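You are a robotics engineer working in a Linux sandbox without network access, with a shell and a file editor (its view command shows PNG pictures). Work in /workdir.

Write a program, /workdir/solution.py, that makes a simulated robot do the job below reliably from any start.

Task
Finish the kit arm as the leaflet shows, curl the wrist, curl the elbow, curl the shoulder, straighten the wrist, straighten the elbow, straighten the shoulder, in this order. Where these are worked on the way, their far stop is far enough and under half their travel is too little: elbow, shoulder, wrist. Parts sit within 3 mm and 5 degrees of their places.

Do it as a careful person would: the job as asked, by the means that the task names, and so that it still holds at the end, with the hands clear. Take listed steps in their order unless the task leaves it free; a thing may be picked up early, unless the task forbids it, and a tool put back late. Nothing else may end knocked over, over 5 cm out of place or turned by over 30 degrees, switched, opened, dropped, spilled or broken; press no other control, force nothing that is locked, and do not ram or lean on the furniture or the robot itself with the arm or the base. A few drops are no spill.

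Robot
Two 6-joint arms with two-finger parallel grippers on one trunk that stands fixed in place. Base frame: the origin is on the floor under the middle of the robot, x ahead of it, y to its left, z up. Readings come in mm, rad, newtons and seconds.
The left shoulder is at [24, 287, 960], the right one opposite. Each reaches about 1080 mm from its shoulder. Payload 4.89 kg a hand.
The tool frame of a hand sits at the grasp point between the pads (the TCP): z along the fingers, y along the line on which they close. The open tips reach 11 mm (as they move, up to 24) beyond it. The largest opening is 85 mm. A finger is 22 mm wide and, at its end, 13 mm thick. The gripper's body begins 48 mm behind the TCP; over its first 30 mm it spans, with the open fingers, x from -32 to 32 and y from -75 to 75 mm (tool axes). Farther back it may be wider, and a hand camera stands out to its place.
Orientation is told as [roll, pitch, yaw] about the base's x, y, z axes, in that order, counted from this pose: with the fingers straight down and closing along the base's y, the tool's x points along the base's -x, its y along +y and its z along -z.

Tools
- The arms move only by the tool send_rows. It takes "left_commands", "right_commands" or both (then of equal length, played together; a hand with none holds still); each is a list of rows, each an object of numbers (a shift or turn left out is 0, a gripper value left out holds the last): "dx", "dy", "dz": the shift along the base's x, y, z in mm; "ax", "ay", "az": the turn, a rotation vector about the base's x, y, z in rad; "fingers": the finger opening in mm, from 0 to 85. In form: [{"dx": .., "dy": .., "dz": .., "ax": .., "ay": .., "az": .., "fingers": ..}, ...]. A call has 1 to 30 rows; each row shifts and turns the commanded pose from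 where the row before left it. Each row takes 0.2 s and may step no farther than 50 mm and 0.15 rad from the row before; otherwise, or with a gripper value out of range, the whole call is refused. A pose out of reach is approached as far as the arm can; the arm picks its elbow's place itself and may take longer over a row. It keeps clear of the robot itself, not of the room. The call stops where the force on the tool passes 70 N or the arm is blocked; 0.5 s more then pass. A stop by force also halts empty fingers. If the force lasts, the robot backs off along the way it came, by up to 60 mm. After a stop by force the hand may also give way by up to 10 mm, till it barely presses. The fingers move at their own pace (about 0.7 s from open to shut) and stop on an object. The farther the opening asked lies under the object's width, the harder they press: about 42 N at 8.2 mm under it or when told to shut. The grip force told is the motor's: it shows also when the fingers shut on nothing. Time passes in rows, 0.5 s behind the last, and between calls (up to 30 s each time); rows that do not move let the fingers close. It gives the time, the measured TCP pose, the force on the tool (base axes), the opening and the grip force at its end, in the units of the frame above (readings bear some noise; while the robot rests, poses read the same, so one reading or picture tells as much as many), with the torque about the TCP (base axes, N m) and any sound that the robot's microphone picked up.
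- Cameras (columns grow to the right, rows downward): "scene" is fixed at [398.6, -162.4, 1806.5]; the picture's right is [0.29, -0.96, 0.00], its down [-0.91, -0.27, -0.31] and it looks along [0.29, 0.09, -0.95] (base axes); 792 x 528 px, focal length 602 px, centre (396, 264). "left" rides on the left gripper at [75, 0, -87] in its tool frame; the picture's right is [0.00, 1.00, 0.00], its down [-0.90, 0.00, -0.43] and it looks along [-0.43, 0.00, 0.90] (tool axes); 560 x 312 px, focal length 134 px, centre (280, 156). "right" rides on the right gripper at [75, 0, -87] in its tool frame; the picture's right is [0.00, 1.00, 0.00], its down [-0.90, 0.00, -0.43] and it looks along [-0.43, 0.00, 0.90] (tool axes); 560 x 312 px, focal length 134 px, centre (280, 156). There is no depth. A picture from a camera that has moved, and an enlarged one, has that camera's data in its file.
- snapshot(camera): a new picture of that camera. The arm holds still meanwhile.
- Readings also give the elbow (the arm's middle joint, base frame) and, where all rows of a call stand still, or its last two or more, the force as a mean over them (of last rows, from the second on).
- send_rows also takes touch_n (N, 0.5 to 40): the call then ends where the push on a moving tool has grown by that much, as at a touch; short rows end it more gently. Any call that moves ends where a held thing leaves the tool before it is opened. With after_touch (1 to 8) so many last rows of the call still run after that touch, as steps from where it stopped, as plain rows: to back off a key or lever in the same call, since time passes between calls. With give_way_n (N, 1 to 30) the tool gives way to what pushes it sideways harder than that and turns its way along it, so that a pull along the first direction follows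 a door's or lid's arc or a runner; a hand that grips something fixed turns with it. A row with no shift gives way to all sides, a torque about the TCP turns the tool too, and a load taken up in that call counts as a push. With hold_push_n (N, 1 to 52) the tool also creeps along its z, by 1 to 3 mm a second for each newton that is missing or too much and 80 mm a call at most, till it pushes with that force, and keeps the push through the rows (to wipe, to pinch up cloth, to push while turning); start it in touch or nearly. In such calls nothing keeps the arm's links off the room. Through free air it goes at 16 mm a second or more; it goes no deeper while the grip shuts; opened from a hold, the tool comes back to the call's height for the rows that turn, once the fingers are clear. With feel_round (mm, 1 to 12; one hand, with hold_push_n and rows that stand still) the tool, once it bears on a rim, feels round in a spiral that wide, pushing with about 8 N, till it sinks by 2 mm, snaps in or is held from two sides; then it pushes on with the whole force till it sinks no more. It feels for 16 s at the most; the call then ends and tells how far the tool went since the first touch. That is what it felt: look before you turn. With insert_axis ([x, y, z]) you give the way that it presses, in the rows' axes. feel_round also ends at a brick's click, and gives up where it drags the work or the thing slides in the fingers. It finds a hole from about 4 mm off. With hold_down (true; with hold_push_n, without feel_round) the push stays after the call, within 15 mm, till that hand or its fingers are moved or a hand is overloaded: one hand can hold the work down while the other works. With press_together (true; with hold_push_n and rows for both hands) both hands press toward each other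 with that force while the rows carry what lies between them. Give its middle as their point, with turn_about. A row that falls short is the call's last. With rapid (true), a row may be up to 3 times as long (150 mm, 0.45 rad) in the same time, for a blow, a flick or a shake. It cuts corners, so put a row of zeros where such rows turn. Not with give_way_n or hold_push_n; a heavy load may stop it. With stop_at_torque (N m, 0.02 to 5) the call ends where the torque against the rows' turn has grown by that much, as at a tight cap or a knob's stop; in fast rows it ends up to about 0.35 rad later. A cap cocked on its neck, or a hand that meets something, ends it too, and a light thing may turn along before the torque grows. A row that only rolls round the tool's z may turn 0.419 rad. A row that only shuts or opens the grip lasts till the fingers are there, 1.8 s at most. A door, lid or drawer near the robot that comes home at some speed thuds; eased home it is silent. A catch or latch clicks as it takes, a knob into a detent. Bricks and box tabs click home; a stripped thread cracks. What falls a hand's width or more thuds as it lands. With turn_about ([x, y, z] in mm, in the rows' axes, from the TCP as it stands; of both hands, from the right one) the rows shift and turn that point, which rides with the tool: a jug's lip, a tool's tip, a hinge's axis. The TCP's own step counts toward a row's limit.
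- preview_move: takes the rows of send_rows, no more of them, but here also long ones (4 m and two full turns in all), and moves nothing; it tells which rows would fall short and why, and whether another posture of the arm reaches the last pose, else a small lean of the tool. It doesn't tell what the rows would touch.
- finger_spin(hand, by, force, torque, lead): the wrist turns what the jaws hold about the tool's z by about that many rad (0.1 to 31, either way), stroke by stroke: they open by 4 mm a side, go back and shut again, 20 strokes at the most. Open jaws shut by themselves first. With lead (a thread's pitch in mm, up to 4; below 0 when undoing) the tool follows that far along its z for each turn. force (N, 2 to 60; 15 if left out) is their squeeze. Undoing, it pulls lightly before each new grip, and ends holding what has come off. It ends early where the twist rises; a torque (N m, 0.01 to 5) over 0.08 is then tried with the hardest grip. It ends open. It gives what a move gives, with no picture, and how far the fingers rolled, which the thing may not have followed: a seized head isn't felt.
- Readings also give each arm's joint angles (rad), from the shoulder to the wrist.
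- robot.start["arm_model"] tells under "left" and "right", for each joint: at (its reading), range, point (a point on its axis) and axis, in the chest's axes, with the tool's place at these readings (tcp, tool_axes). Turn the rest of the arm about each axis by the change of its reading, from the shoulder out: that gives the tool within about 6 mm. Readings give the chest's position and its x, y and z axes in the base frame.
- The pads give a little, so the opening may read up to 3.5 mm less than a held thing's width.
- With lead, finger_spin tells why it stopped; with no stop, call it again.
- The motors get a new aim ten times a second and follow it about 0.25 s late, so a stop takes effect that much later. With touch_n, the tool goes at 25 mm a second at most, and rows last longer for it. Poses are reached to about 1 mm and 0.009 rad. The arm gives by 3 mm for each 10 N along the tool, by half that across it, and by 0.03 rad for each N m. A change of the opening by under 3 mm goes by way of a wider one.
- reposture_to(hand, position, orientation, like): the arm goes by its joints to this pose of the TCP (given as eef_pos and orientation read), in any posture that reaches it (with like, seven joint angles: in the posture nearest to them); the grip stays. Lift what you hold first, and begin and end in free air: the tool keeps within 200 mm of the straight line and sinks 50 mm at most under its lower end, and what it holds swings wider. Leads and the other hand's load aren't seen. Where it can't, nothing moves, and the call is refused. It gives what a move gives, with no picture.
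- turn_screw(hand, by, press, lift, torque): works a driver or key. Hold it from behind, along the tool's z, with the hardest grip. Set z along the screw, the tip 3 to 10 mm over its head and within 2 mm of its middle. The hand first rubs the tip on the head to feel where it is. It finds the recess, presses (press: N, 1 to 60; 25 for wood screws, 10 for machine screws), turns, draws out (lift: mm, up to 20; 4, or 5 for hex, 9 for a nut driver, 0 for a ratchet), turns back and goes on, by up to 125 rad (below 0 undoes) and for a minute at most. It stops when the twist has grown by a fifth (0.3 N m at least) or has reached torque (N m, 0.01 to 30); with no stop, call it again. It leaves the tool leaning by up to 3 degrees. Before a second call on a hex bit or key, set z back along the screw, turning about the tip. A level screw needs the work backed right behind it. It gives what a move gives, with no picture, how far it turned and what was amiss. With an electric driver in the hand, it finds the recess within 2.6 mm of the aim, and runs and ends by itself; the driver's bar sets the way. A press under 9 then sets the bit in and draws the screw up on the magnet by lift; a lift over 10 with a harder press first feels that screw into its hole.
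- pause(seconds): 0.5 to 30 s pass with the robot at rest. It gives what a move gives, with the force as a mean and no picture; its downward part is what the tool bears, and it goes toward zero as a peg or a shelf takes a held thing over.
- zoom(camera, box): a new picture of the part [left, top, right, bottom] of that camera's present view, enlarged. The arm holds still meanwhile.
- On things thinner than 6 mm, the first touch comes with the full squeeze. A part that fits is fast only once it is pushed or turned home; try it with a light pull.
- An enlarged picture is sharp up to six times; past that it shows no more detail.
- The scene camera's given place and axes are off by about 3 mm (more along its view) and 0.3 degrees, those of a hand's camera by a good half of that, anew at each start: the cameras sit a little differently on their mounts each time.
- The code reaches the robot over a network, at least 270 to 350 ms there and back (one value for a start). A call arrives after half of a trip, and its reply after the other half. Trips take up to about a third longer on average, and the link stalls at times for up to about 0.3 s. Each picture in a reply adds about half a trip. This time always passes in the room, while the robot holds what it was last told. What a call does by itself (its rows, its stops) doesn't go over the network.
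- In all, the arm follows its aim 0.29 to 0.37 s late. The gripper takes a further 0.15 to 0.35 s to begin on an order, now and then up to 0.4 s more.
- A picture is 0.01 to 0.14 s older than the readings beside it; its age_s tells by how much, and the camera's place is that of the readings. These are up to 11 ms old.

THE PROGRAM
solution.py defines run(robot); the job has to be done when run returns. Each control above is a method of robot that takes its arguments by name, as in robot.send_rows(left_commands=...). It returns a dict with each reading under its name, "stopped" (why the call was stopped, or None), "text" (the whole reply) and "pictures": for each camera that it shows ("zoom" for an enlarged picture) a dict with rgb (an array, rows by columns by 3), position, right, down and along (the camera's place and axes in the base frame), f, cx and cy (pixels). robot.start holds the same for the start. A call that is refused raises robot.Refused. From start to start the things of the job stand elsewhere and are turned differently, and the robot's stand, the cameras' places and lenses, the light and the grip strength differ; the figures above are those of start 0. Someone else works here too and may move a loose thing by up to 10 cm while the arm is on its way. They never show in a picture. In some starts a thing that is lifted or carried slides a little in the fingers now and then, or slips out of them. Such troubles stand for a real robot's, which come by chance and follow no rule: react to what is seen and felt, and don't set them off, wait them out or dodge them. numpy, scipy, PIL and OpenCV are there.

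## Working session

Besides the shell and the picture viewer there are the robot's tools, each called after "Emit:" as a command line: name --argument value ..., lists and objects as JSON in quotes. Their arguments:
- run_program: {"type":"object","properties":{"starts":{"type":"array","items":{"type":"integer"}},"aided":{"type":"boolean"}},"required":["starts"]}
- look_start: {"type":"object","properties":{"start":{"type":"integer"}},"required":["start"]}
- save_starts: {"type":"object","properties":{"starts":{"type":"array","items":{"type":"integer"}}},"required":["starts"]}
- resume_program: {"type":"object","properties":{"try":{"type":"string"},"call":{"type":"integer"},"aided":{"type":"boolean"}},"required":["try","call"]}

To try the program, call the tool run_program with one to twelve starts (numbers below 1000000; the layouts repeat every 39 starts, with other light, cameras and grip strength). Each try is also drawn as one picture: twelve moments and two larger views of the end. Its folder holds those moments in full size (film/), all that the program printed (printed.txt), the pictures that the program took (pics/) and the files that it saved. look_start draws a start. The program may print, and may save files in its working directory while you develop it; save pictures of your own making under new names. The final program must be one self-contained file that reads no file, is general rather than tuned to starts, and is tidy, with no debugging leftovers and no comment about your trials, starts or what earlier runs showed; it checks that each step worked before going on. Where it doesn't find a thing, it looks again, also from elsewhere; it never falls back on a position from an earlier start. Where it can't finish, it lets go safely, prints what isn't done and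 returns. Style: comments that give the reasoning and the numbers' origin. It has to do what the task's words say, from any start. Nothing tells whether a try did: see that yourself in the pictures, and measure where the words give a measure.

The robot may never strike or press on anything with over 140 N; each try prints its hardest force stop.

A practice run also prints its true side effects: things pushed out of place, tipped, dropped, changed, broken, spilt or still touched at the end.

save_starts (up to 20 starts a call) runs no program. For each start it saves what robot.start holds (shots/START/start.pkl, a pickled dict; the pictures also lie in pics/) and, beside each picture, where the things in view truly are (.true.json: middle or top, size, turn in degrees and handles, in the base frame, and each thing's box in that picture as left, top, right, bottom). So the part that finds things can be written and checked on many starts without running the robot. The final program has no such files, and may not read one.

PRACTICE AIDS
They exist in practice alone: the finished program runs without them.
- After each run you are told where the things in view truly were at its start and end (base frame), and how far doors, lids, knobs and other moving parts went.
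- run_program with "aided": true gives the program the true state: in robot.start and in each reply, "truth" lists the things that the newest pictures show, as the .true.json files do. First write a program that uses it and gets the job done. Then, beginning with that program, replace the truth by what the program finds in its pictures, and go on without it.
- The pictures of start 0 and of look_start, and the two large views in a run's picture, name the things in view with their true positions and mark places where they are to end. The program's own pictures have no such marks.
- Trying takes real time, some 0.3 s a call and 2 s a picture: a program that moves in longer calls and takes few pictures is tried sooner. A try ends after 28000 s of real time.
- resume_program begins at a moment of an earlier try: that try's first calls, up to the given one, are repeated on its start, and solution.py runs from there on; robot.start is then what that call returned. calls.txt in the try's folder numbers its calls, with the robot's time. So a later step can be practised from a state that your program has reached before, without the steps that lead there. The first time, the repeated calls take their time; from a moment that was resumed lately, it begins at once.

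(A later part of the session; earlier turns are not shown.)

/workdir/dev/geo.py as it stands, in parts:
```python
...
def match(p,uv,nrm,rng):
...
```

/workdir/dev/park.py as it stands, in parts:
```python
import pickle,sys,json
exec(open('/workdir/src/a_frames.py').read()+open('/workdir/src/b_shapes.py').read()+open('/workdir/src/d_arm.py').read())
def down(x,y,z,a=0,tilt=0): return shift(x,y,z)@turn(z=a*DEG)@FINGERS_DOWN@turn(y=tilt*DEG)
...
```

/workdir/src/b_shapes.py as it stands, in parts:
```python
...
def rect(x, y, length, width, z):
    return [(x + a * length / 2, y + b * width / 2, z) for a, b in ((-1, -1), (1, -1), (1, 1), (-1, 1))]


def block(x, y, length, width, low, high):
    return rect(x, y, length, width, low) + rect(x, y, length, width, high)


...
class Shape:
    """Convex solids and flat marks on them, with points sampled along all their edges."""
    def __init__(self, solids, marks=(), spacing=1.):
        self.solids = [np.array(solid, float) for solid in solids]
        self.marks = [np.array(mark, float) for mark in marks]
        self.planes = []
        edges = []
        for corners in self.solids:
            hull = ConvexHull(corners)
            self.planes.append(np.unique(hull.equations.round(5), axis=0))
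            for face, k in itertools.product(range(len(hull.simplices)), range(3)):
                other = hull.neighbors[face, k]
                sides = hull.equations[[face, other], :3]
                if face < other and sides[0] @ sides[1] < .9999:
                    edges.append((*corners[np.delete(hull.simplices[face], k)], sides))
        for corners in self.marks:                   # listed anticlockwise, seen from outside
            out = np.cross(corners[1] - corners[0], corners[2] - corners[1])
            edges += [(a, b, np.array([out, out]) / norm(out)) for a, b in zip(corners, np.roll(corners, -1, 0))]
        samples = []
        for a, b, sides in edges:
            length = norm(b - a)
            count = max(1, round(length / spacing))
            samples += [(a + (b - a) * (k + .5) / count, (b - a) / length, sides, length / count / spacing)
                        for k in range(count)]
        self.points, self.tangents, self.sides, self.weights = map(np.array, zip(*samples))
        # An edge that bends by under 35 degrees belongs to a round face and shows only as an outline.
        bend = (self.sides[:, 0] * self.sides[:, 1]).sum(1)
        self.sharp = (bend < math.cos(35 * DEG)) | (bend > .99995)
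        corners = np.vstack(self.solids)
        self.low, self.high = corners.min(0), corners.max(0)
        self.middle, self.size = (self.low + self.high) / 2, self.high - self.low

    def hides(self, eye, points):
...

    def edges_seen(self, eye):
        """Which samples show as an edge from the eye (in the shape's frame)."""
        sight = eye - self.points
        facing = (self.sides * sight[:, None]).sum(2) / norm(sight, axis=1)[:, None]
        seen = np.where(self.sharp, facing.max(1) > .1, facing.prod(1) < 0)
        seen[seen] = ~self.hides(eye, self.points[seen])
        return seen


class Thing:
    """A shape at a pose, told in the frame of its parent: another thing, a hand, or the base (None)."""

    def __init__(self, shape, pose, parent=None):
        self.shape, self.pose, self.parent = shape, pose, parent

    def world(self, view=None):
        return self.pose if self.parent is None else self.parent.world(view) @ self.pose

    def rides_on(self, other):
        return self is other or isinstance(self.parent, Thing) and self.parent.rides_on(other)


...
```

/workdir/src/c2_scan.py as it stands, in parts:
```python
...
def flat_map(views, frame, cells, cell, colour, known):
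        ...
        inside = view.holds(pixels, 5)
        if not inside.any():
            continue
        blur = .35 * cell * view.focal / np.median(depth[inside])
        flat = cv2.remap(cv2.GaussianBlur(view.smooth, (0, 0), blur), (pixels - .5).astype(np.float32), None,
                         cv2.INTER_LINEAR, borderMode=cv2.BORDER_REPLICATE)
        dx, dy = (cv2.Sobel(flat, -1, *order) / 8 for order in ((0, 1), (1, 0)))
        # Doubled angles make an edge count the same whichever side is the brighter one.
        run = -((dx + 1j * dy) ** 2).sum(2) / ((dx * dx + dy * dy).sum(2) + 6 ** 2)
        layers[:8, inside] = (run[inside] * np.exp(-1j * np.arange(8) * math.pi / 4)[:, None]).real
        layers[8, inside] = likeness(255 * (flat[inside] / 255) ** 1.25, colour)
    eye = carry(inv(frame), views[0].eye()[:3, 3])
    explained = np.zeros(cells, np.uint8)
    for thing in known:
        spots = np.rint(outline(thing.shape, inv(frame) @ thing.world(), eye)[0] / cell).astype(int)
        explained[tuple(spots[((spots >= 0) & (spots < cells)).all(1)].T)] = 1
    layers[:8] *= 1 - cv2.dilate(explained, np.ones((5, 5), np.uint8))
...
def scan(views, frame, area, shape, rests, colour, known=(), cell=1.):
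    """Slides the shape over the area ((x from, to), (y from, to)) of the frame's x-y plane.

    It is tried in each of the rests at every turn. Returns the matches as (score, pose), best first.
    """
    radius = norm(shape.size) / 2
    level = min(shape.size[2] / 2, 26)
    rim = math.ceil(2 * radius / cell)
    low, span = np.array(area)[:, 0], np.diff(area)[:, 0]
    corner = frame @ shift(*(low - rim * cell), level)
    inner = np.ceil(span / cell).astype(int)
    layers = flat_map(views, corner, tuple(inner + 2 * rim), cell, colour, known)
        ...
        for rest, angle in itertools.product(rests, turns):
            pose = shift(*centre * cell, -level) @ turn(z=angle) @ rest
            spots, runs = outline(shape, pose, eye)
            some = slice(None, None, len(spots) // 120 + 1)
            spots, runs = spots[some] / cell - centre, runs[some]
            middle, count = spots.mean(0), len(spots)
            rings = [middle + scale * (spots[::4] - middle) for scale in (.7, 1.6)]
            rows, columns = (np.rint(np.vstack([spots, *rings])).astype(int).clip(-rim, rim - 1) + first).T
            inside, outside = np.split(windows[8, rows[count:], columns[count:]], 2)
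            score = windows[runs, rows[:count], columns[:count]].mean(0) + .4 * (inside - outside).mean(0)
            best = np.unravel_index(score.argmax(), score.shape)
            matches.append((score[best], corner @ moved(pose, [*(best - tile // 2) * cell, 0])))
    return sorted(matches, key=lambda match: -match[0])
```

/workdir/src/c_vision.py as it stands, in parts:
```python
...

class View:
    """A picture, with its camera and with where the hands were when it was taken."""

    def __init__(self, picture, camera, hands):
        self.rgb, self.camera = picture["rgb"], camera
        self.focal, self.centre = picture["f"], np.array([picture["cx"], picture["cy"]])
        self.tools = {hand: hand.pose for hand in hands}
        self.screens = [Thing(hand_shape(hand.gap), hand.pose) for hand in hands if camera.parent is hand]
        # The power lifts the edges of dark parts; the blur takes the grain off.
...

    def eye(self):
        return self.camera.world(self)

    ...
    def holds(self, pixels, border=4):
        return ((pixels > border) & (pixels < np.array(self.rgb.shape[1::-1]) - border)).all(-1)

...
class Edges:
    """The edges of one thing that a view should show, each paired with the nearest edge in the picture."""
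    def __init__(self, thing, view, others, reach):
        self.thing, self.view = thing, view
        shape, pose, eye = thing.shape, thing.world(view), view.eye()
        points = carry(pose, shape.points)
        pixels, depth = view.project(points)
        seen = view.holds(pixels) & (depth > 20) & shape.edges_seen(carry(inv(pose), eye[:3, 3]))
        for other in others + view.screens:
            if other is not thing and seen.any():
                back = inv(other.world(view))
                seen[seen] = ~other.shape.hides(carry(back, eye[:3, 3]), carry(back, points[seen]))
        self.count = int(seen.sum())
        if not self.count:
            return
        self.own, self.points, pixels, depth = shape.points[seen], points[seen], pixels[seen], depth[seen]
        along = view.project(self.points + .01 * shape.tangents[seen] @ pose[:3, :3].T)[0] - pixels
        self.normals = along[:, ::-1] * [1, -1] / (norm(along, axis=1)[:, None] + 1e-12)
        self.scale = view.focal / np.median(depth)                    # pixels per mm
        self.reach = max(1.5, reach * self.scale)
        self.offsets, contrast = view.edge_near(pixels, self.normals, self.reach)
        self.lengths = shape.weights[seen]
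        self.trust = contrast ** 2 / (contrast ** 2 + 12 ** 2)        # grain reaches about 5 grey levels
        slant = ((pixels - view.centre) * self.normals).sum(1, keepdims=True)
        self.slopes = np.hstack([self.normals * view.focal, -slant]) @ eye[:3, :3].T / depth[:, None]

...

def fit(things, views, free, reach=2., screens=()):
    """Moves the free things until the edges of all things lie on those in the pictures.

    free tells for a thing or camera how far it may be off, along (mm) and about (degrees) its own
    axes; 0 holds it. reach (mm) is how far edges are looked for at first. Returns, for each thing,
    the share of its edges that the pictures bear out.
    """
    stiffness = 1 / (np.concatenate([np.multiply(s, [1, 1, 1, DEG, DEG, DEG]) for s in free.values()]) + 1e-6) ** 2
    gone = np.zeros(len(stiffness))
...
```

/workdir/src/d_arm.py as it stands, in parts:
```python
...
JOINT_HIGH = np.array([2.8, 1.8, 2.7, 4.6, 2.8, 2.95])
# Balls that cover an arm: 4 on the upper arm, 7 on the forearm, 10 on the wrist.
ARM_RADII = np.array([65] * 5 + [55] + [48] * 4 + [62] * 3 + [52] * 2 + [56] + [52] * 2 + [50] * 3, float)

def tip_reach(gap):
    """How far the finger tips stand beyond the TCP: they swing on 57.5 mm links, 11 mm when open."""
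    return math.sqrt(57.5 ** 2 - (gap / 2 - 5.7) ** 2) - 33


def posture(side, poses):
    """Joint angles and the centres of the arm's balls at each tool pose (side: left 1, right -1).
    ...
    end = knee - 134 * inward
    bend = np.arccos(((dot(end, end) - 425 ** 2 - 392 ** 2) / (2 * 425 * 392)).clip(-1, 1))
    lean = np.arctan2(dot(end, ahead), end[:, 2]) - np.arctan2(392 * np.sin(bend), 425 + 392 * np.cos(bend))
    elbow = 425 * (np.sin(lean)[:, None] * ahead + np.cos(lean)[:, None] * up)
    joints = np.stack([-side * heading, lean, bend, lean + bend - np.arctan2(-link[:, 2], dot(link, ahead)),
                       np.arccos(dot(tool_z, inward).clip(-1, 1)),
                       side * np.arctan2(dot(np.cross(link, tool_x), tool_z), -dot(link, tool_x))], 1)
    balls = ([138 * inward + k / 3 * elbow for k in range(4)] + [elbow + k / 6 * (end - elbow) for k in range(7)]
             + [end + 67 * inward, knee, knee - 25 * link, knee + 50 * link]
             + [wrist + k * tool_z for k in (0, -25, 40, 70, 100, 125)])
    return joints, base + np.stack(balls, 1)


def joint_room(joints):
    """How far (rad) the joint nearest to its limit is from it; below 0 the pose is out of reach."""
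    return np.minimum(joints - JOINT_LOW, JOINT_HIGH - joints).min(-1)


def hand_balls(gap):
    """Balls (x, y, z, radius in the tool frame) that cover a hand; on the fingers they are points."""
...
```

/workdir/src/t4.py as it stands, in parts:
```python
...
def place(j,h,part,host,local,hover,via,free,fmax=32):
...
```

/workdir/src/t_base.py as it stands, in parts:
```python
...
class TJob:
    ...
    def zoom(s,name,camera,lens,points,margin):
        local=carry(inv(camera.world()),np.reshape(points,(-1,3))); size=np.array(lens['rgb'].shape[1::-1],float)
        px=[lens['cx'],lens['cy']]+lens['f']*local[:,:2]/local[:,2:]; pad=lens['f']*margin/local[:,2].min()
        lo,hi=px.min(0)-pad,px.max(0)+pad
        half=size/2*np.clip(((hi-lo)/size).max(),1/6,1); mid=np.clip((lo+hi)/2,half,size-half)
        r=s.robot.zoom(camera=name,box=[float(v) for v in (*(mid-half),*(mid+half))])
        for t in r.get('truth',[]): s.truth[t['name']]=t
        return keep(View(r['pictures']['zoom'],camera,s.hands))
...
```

```bash
cd /workdir/src; cat > a_frames.py <<'E'
"""Finishes the kit arm and works its three joints from stop to stop.

Things are found by sliding their outlines over the pictures, and measured by fitting their edges.
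Grips and paths are chosen by trying many against a model of the robot and of what stands around it.
"""
import itertools
import math
from collections import namedtuple

import cv2
import numpy as np
from scipy.spatial import ConvexHull
from scipy.spatial.transform import Rotation

DEG = math.pi / 180
inv = np.linalg.inv
norm = np.linalg.norm


class Trouble(Exception):
    """A step did not work; the text tells what was seen or felt."""


# ---------------------------------------------------------------- frames
# A pose is a 4 x 4 matrix. Lengths are in mm, angles in rad.

def shift(x=0., y=0., z=0.):
    pose = np.eye(4)
    pose[:3, 3] = x, y, z
    return pose


def turn(x=0., y=0., z=0.):
    pose = np.eye(4)
    pose[:3, :3] = Rotation.from_rotvec([x, y, z]).as_matrix()
    return pose


def carry(pose, points):
    return np.asarray(points, float) @ pose[:3, :3].T + pose[:3, 3]


def moved(pose, by):
    """The pose shifted along the base's axes."""
    return shift(*by) @ pose


def step_between(a, b):
    """Shift and rotation vector, in the base's axes, that take pose a to pose b."""
    return b[:3, 3] - a[:3, 3], Rotation.from_matrix(b[:3, :3] @ a[:3, :3].T).as_rotvec()


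def near(a, b, distance, angle):
    way, spin = step_between(a, b)
    return norm(way) < distance and norm(spin) < angle


def line(a, b, stride, swing=.13, fewest=1):
    """Poses from a (left out) to b, at most stride mm and swing rad apart."""
    way, spin = step_between(a, b)
    count = max(fewest, math.ceil(norm(way) / stride), math.ceil(norm(spin) / swing))
    share = np.arange(1, count + 1)[:, None] / count
    poses = np.tile(np.eye(4), (count, 1, 1))
    poses[:, :3, :3] = Rotation.from_rotvec(share * spin).as_matrix() @ a[:3, :3]
    poses[:, :3, 3] = a[:3, 3] + share * way
    return list(poses)


FINGERS_DOWN = turn(y=math.pi)     # the tool's axes at orientation [0, 0, 0]
E
python3 - <<'E'
s=open('b_shapes.py').read()
s=s.replace('''        corners = np.vstack(self.solids)
        self.low, self.high = corners.min(0), corners.max(0)
        self.middle, self.size = (self.low + self.high) / 2, self.high - self.low
''','''        # The box around the shape reaches down to the origin: pins too thin to draw stand there.
        corners = np.vstack(self.solids)
        self.low, self.high = corners.min(0).clip(None, [np.inf, np.inf, 0]), corners.max(0)
        self.middle, self.size = (self.low + self.high) / 2, self.high - self.low
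        self.box = np.array(list(itertools.product(*np.linspace(self.low, self.high, 4).T)))
''')
s=s.replace('''    def edges_seen(self, eye):''','''    def distance(self, points, radii):
        """How far each ball is from the shape; beyond 25 mm, from the box around it."""
        def from_box(low, high, points):
            return norm(np.maximum(low - points, points - high).clip(0), axis=-1)

        gaps = from_box(self.low, self.high, points) - radii
        close = gaps < 25
        if close.any():
            points = points[close]
            gaps[close] = np.min([np.maximum((points @ planes[:, :3].T + planes[:, 3]).max(1),
                                             from_box(solid.min(0), solid.max(0), points))
                                  for solid, planes in zip(self.solids, self.planes)], 0) - radii[close]
        return gaps

    def edges_seen(self, eye):''')
s=s.replace('''    def __init__(self, shape, pose, parent=None):
        self.shape, self.pose, self.parent = shape, pose, parent
''','''    def __init__(self, shape, pose, parent=None):
        self.shape, self.pose, self.parent = shape, pose, parent
        self.doubt = 0.                              # mm of room that the fingers leave it beyond the usual
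''')
s=s.replace('''    def rides_on(self, other):''','''    def attach(self, parent):
        self.pose, self.parent = inv(parent.world()) @ self.world(), parent

    def corners(self):
        return carry(self.world(), self.shape.box)

    def rides_on(self, other):''')
s+='''
# What the hands keep off, in the kit frame and with some 10 mm to spare: the table, the wall behind
# it, the leaflet that leans back in front of that wall, and the tall work at the next place.
FURNITURE = Shape([block(55, 450, 570, 1520, -700, 0), block(520, 0, 400, 3000, -700, 1500),
                   rect(215, 0, 220, 520, 0) + rect(255, 0, 140, 520, 275), block(55, 800, 570, 760, 0, 330)],
                  spacing=500)
NEIGHBOURS = Shape([block(55, 345, 570, 150, 0, 42)], spacing=500)                    # its small parts
TRUNK = Shape([block(-75, 0, 450, 1000, 0, 990)], spacing=500)                        # in the base frame
'''
open('b_shapes.py','w').write(s)

s=open('c_vision.py').read()
old=s[s.index('class View:'):s.index('    def eye(self):')]
new='''class Camera(Thing):
    """The fixed camera, or one that rides on a hand. Fitting corrects its pose."""

    def __init__(self, robot, name, hand=None):
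        self.robot, self.name, self.lens = robot, name, robot.start["pictures"][name]
        pose = shift(*self.lens["position"])
        axes = np.array([self.lens["right"], self.lens["down"], self.lens["along"]]).T
        pose[:3, :3] = Rotation.from_matrix(axes).as_matrix()
        super().__init__(None, inv(hand.pose) @ pose if hand else pose, hand)

    def look(self, points, margin=0.):
        """An enlarged picture that holds the points, with margin mm around them."""
        local = carry(inv(self.world()), points)
        depth = local[:, 2:].clip(20)
        size, focal = np.array(self.lens["rgb"].shape[1::-1], float), self.lens["f"]
        low, high = ([self.lens["cx"], self.lens["cy"]] + pick(focal * (local[:, :2] + pad) / depth, 0)
                     for pick, pad in ((np.min, -margin), (np.max, margin)))
        half = size / 2 * ((high - low) / size).max().clip(1 / 6, 1)     # sharp up to six times
        middle = ((low + high) / 2).clip(half, size - half)
        reply = self.robot.zoom(camera=self.name, box=[*map(float, middle - half), *map(float, middle + half)])
        if self.parent:
            self.parent.read(reply)
        return View(reply["pictures"]["zoom"], self)


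class View:
    """A picture, with its camera and with where that camera's hand was when it was taken."""

    def __init__(self, picture, camera):
        self.rgb, self.camera, hand = picture["rgb"], camera, camera.parent
        self.focal, self.centre = picture["f"], np.array([picture["cx"], picture["cy"]])
        self.tool = hand.pose if hand else None
        self.screens = [Thing(hand_screen(hand.gap), hand.pose)] if hand else []
        # The power lifts the edges of dark parts; the blur takes the grain off.
        self.smooth = cv2.GaussianBlur(255 * (self.rgb.astype(np.float32) / 255) ** .8, (0, 0), .7)

'''
s=s.replace(old,new)
s=s.replace("        for other in others + view.screens:\n","        for other in others + (view.screens if thing.screened else []):\n")
s=s.replace('''        self.count = int(seen.sum())
        if not self.count:
            return
        self.own, self.points, pixels, depth = shape.points[seen], points[seen], pixels[seen], depth[seen]
''','''        self.count = int(seen.sum())
        if not self.count:
            return
        self.points, pixels, depth = points[seen], pixels[seen], depth[seen]
''')
old=s[s.index('def fit('):]
new='''def find_edges(things, views, others, reach):
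    found = [Edges(thing, view, [*things, *others], reach) for view in views for thing in things]
    return [edges for edges in found if edges.count]


def support(found, within):
    """The share of the edges that the pictures bear out within so many mm (or a pixel)."""
    borne = sum((e.lengths * e.trust * (abs(e.offsets) < max(1, within * e.scale))).sum() for e in found)
    return borne / (sum(e.lengths.sum() for e in found) + 10)


def choose(thing, poses, views, things, others=()):
    """Puts the thing at that one of the poses where the edges of all things are best borne out."""
    def merit(pose):
        thing.pose = pose
        found = find_edges(things, views, others, 2.)
        return support(found, .7) + support(found, 1.5)

    thing.pose = max(poses, key=merit)


def fit(things, views, free, others=(), reach=2.):
    """Moves the free things until the edges of all things lie on those in the pictures.

    free tells for a thing or camera how far it may be off, along (mm) and about (degrees) its own
    axes; 0 holds it. The others only hide edges. reach (mm) is how far edges are looked for at first.
    Returns the support of the first thing: 0.5 to 0.85 where it is there, under 0.4 where it is not.
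    """
    stiffness = 1 / (np.concatenate([np.multiply(s, [1, 1, 1, DEG, DEG, DEG]) for s in free.values()]) + 1e-6) ** 2
    gone = np.zeros(len(stiffness))
    for reach in [reach * .7 ** k for k in range(12) if reach * .7 ** k > .4] + [.4, .4]:
        found = find_edges(things, views, others, reach)
        if not found:
            break
        rates = np.vstack([np.hstack([edges.rates(thing) for thing in free]) for edges in found])
        offsets = np.concatenate([edges.offsets for edges in found])
        weights = np.concatenate([edges.trust * edges.lengths for edges in found])
        slack = np.concatenate([np.full(edges.count, max(.5, edges.reach / 4)) for edges in found])
        step = np.zeros_like(gone)
        for _ in range(6):
            # Cauchy weights let edges that belong to something else fall out. Neighbouring
            # samples err together, so ten of them count as one.
            weighted = rates.T * (weights / (slack ** 2 + (offsets - rates @ step) ** 2) / 10)
            step = np.linalg.solve(weighted @ rates + np.diag(stiffness), weighted @ offsets - stiffness * gone)
        gone += step
        for thing, (x, y, z, *spin) in zip(free, step.reshape(-1, 6)):
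            thing.pose = thing.pose @ shift(x, y, z) @ turn(*spin)
    return support([edges for edges in found if edges.thing is things[0]], .3)
'''
s=s.replace(old,new)
open('c_vision.py','w').write(s)
s=open('b_shapes.py').read()
s=s.replace('''    def __init__(self, shape, pose, parent=None):
        self.shape, self.pose, self.parent = shape, pose, parent
''','''    def __init__(self, shape, pose, parent=None, screened=True):
        self.shape, self.pose, self.parent = shape, pose, parent
        self.screened = screened                     # whether the fingers may hide it
''')
open('b_shapes.py','w').write(s)

s=open('c2_scan.py').read()
s=s.replace('+ 6 ** 2)','+ 2.5 ** 2)')
old=s[s.index("            inside, outside = np.split"):]
new='''            inside, outside = np.split(windows[8, rows[count:], columns[count:]], 2)
            edges = windows[runs, rows[:count], columns[:count]]
            # Print and borders offer many long lines that run one way, so the weaker of the
            # template's two directions counts most.
            lengthwise = (runs - np.bincount(runs).argmax() + 1) % 8 < 3
            weaker = np.min([edges[way].mean(0) for way in (lengthwise, ~lengthwise) if way.any()], 0)
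            score = .7 * weaker + .3 * edges.mean(0) + .3 * (inside - .3 * outside).mean(0)
            best = np.unravel_index(score.argmax(), score.shape)
            matches.append((score[best], corner @ moved(pose, [*(best - tile // 2) * cell, 0])))
    distinct = []
    for score, pose in sorted(matches, key=lambda match: -match[0]):
        if len(distinct) < 8 and not any(near(pose, other, 10 * cell, .5) for _, other in distinct):
            distinct.append((score, pose))
    return distinct
'''
s=s.replace(old,new).replace("Returns the matches as (score, pose), best first.","Returns the 8 best matches as (score, pose).")
open('c2_scan.py','w').write(s)

s=open('d_arm.py').read()
s=s.replace("# Balls that cover an arm: 4 on the upper arm, 7 on the forearm, 10 on the wrist.\nARM_RADII = np.array([65] * 5 + [55] + [48] * 4 + [62] * 3 + [52] * 2 + [56] + [52] * 2 + [50] * 3, float)",
"# Balls that cover an arm: 4 on the upper arm, 8 on the forearm, 10 on the wrist.\nARM_RADII = np.array([65] * 5 + [55] + [50] * 4 + [66] * 4 + [58] * 4 + [54] * 2 + [50] * 2, float)")
s=s.replace("+ [end + 67 * inward, knee, knee - 25 * link, knee + 50 * link]","+ [end - 30 * inward, end + 67 * inward, knee, knee - 25 * link, knee + 50 * link]")
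s+='''

def hand_screen(gap):
    """What the fingers and their links hide from the hand's own camera."""
    tip = tip_reach(gap)
    return Shape([solid for s in (-1, 1) for solid in (
        block(0, s * (gap / 2 + 6.7), 23.5, 15, tip - 45, tip + .7),
        block(0, s * (gap / 2 + 16), 40, 36, tip - 52, tip - 36) + block(0, s * 35, 42, 70, -90, -89))], spacing=50)


def pad_faces(gap):
    """The pads' inner faces, 22 mm wide with 5 mm corners. Their rims show sharply in the hand's camera."""
    tip = tip_reach(gap) - .33
    rim = [(s * (6 + 5 * math.cos(a)), tip - 5 + 5 * math.sin(a))
           for s in (-1, 1) for a in np.linspace(0, math.pi / 2, 5)] + [(-11, tip - 37.4), (11, tip - 37.4)]
    return Shape([[(x, s * (gap / 2 + y), z) for x, z in rim for y in (.07, .1)] for s in (-1, 1)], spacing=.7)
'''
open('d_arm.py','w').write(s)
E
cat > e_hand.py <<'E'


class Hand:
    """One arm: what it last read, what it was last told, and what it holds."""

    def __init__(self, robot, name):
        self.robot, self.name, self.side = robot, name, 1 if name == "left" else -1
        self.read(robot.start)
        self.aim = self.pose            # rows add up on the commanded pose, not on the measured one
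        self.camera = Camera(robot, name, self)
        self.surveyed = False
        self.load = None
        # Here the arm is out of the other one's way and out of the scene camera's sight of the table.
        self.park = moved(FINGERS_DOWN, [300, 410 * self.side, 1200])

    def world(self, view=None):
        return view.tool if view else self.pose

    def read(self, reply):
        self.pose = np.eye(4)
        self.pose[:3, :3] = Rotation.from_euler("xyz", reply[self.name + "_orientation"]).as_matrix()
        self.pose = moved(self.pose @ FINGERS_DOWN, reply[self.name + "_eef_pos"])
        self.gap = min(max(reply[self.name + "_finger_gap"], 0.), 85.)
        self.force = np.array(reply[self.name + "_wrist_force"])
        self.text = reply["text"]

    def send(self, poses, fingers=None, **options):
        """One row to each of the poses. Returns why the robot stopped early, or None."""
        for first in range(0, len(poses), 30):
            rows = []
            for pose in poses[first:first + 30]:
                step = np.concatenate(step_between(self.aim, pose))
                rows.append(dict(zip(("dx", "dy", "dz", "ax", "ay", "az"), map(float, step))))
                self.aim = pose
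            if fingers is not None:
                rows[0]["fingers"] = float(fingers)
            reply = self.robot.send_rows(**{self.name + "_commands": rows}, **options)
            self.read(reply)
            if reply["stopped"]:
                self.aim = self.pose
                return reply["stopped"]
        return None

    def follow(self, poses, **options):
        """Like send, for a move that should meet nothing."""
        stopped = self.send(poses, **options)
        if stopped:
            raise Trouble(f"the {self.name} hand was stopped: {stopped}")
        if not near(self.pose, self.aim, 12, .08):
            raise Trouble(f"the {self.name} hand fell short of its aim")

    def go(self, goal, stride=20., **options):
        self.follow(line(self.aim, goal, stride), **options)

    def set_fingers(self, gap):
        self.send([self.aim] * 3, fingers=min(gap, 85))

    def settle(self, goal, within):
        """The arm comes to rest up to 3 mm and 0.01 rad from its aim; this aims off by as much."""
        for _ in range(7):
            way, spin = step_between(self.pose, goal)
            if norm(way * [1, 1, .5]) < within and norm(spin) < .01:
                break
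            aim = turn(*spin * (norm(spin) > .005)) @ self.aim
            aim[:3, 3] = self.aim[:3, 3] + .7 * way
            self.go(aim)
E
cat > f_plan.py <<'E'


# ---------------------------------------------------------------- planning

Grip = namedtuple("Grip", "hand pose width opening")     # pose: of the tool, in the gripped thing's frame
TRAVEL_ROOM = 12.      # mm kept on the way; the arm strays by up to 5 and cuts corners
FINGER_ROOM = .6       # mm kept by the fingers at a grip, where the hand is placed to 0.4
STAND_OFF = 55.        # mm from which a grip is approached and to which the hand withdraws
BACK = shift(z=-STAND_OFF)


def clearance(hand, poses, gap, things, load=None):
    """The least distance (mm) of hand, load and arm from the things and from the robot, at each pose.

    The other arm is taken to be parked. A pose out of reach gives -99.
    """
    poses = np.reshape(poses, (-1, 4, 4))
    joints, arm = posture(hand.side, poses)
    least = np.full(len(poses), -99.)
    able = joint_room(joints) > 0
    poses, arm = poses[able], arm[able]
    balls = hand_balls(gap)
    if load is not None:
        balls = np.vstack([balls, np.c_[load, np.zeros(len(load))]])
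    body = balls[:, 3] > 0
    tool = balls[:, :3] @ poses[:, :3, :3].transpose(0, 2, 1) + poses[:, None, :3, 3]
    # Beyond the fingers' ends the model is rougher and errors are larger: 3 mm more, 8 for the arm.
    centres = np.concatenate([tool, arm[:, 4:]], 1)
    radii = np.broadcast_to(np.r_[balls[:, 3] + 3 * body, ARM_RADII[4:] + 8], centres.shape[:2])
    gaps = [thing.shape.distance(carry(inv(thing.world()), centres), radii).min(1) - thing.doubt for thing in things]
    gaps.append(TRUNK.distance(centres[:, :-10], radii[:, :-10]).min(1))
    gaps.append(TRUNK.distance(arm[:, 10:], radii[:, -12:]).min(1))

    def apart(a, a_radii, b, b_radii):
        return (norm(a[:, :, None] - b[:, None], axis=3) - a_radii[:, None] - b_radii).min((1, 2))

    parked = shift(y=-2 * hand.park[1, 3]) @ hand.park
    other = np.concatenate([posture(-hand.side, parked)[1], [carry(parked, [[0, 0, -60]])]], 1)
    outer = np.r_[body, np.ones(len(ARM_RADII) - 4, bool)]
    gaps.append(apart(centres[:, outer], radii[:1, outer].ravel(), other, np.r_[ARM_RADII, 110])
                if len(poses) else np.zeros(0))
    gaps.append(apart(tool[:, body], balls[body, 3], arm[:, :13], ARM_RADII[:13] - 15))
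    least[able] = np.min(gaps, 0)
    return least


def sweep(hand, a, b, stride):
    """A straight way from a to b. The tool rolls the long way round if joint 6 would pass its end."""
    poses = line(a, b, stride)
    end = np.unwrap(posture(hand.side, [a, *poses])[0][:, 5])[-1]
    if abs(end) < math.pi:
        return poses
    roll = step_between(a, b)[1] @ b[:3, 2] - hand.side * math.copysign(2 * math.pi, end)
    unrolled = b @ turn(z=-roll)
    poses = line(a, unrolled, stride, fewest=math.ceil((norm(step_between(a, unrolled)[1]) + abs(roll)) / .13))
    return [pose @ turn(z=roll * (k + 1) / len(poses)) for k, pose in enumerate(poses)]


def route(hand, start, goal, gaps, things, front, load=None):
    """The corners of the shortest clear way with two bends, or None.

    Each bend lies above its end, back along the tool, toward the table's front, or all of these.
    A short way is also a low one, so what slips out of the fingers does not fall far.
    """
    def room(poses):
        return min(clearance(hand, poses, gap, things, load).min() for gap in gaps)

    def bends(end):
        return [moved(end @ shift(z=-back), [0, 0, up] + out * front)
                for up in (0, 20, 45, 80, 130, 200, 290) for back in (0, 60) for out in (0, 70, 150)]

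    ends = start, goal
    sides = [bends(end) for end in ends]
    for k, poses in enumerate(sides):
        roomy = np.min([clearance(hand, poses, gap, things, load) for gap in gaps], 0) > TRAVEL_ROOM
        # An end may be closer to something than a way should be, but its leg gets no closer.
        need = min(TRAVEL_ROOM, room(ends[k])) - 1
        sides[k] = [pose for pose in itertools.compress(poses, roomy) if room(line(ends[k], pose, 12)) > need]

    def length(pair):
        return norm(np.diff([pose[:3, 3] for pose in (start, *pair, goal)], axis=0), axis=1).sum()

    for first, second in sorted(itertools.product(*sides), key=length)[:400]:
        poses = sweep(hand, first, second, 15)
        if room(poses[::4]) > TRAVEL_ROOM and room(poses) > TRAVEL_ROOM:
            return [start, first, second, goal]
    return None


def part_grips(part):
    """All grips on a part as (cost, width, pose): across it or lengthwise, at any tilt about that line.

    hold is how far the part's grip point lies inside the rim of the pads. A tilted pad gets a
    better hold on a flat part with its corner, so it may also be set aside.
    """
    grips = []
    for axis, tilt, flip in itertools.product((0, 1), range(-180, 180, 10), (0, 1)):
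        width = part.shape.size[1 - axis]
        way = shift(z=part.grip_height) @ turn(z=axis * math.pi / 2) @ turn(y=tilt * DEG) @ FINGERS_DOWN
        for hold in (12, 9, 7, 5, 3.5, 2.5):
            for aside in {0, max(11 - hold, 0), -max(11 - hold, 0)} if tilt else {0}:
                pose = way @ shift(aside, 0, hold - tip_reach(width)) @ turn(z=flip * math.pi)
                grips.append((5 / hold + .6 * axis + .4 * (aside != 0), width, pose))
    return grips


def plan_transfer(hands, part, goals, things, entry, slack=12):
    """The best grip that takes the part to one of the goals (cost, pose), with that goal; or None.

    hands holds (cost, hand). The part comes down on the goal from entry mm above it.
    """
    here, options = part.world(), []
    for (hand_cost, hand), (goal_cost, goal) in itertools.product(hands, goals):
        costs, widths, poses = map(np.array, zip(*part.grips))
        ends = here @ poses, goal @ poses
        tilts = np.arccos([-end[:, 2, 2].clip(-1, 1) for end in ends])
        room = np.min([joint_room(posture(hand.side, end)[0]) for end in ends], 0)
        costs = costs + hand_cost + goal_cost + tilts.sum(0) + 4 * (.25 - room).clip(0)
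        # The pads have to close level, or one of them would meet the table first.
        usable = (tilts.max(0) < 62 * DEG) & (room > 0) & (abs(ends[0][:, 2, 1]) < .3)
        options += [(costs[k], Grip(hand, poses[k], widths[k], min(widths[k] + slack, 85)), goal)
                    for k in np.flatnonzero(usable)]
    close_by = [thing for thing in things if thing.shape is not NEIGHBOURS]
    verdicts = {}

    def clear(grip, place, rise):
        key = grip.hand, grip.pose.tobytes(), place.tobytes()
        if key not in verdicts:
            pose = place @ grip.pose
            verdicts[key] = all(clearance(grip.hand, poses, gap, close_by).min() > FINGER_ROOM for gap, poses in (
                (grip.width, pose), (grip.opening, [pose, *line(pose, pose @ BACK, 8)]),
                (grip.width, line(pose, moved(pose, [0, 0, rise]), 8))))
        return verdicts[key]

    for _, grip, goal in sorted(options, key=lambda option: option[0]):
        if clear(grip, here, LIFT) and clear(grip, goal, entry + TRAVEL_ROOM):
            return grip, goal
    return None


def plan_bend(hands, link, goal, things):
    """The best grip for turning a link toward the goal angle, with the angle that it gets to; or None.

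    Pads on the link's front and back steer its angle best. Pads on its sides let it swivel by a few
    degrees, but that grip can come from above where the other would bring the wrist down to the table.
    """
    start = link.angle
    angles = np.linspace(start, goal, math.ceil(abs(goal - start) / (7 * DEG)) + 1)
    others = [thing for thing in things if thing is not link]
    options = []
    for (hand_cost, hand), axis in itertools.product(hands, (0, 1)):
        width = link.widths[axis]
        poses = np.array([shift(z=link.grip_height) @ turn(z=axis * math.pi / 2) @ turn(y=tilt * DEG) @ FINGERS_DOWN
                          @ shift(z=10 - tip_reach(width)) @ turn(z=flip)
                          for tilt in range(-165, 180, 15) for flip in (0, math.pi)])
        going, spare, last = np.ones(len(poses), bool), np.ones(len(poses)), None
        for k, angle in enumerate(angles):
            link.angle = angle
            tool = link.world() @ poses
            joints = posture(hand.side, tool)[0]
            going &= clearance(hand, tool, width, others) > 2
            if last is not None:
                going &= abs(joints - last).max(1) < .6      # no joint has to jump or swing wide
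            last, spare = joints, np.minimum(spare, joint_room(joints))
            free = np.all([clearance(hand, tool @ shift(z=-back), width + 16, things) > least
                           for back, least in ((0, 2), (15, 2), (35, 2), (STAND_OFF, 8))], 0)
            if k == 0:
                going &= free
            else:
                left = abs(goal - angle) / abs(goal - start)
                options += [(hand_cost + axis + 2 * (left > 0) + 4 * left + 4 * max(.3 - spare[n], 0),
                             Grip(hand, poses[n], width, width + 16), angle) for n in np.flatnonzero(going & free)]
    link.angle = start
    return min(options, key=lambda option: option[0])[1:] if options else None


def vantage(hand, point, distance, heading, lean, things):
    """A clear pose from which the hand's camera sees the point about so; or None.

    heading is the way the camera faces; with no lean the fingers point straight down. The point
    lies 17 degrees off the tool's axis, where the open fingers hide nothing of what is around it.
    """
    sight = hand.camera.pose[:3, 3] + distance * np.array([-math.sin(17 * DEG), 0, math.cos(17 * DEG)])
    changes = sorted(itertools.product(np.arange(-9, 9) * 20 * DEG, np.arange(-2, 4) * 12 * DEG, (0, 70, 140)),
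                     key=lambda change: abs(change[0]) + 2 * abs(change[1]) + change[2] / 90)
    poses = [shift(*point) @ turn(z=heading + more) @ turn(y=-lean - tilt) @ FINGERS_DOWN @ shift(*-sight)
             @ shift(z=-back) for more, tilt, back in changes]
    usable = clearance(hand, poses, 85, things) > TRAVEL_ROOM + 3
    usable &= joint_room(posture(hand.side, poses)[0]) > .05
    return next(itertools.compress(poses, usable), None)
E
sed -i 's/^STAND_OFF = 55\./LIFT = 25.             # mm that a part is raised straight up before it travels\nSTAND_OFF = 55./' f_plan.py
```

```text
(no output)
```

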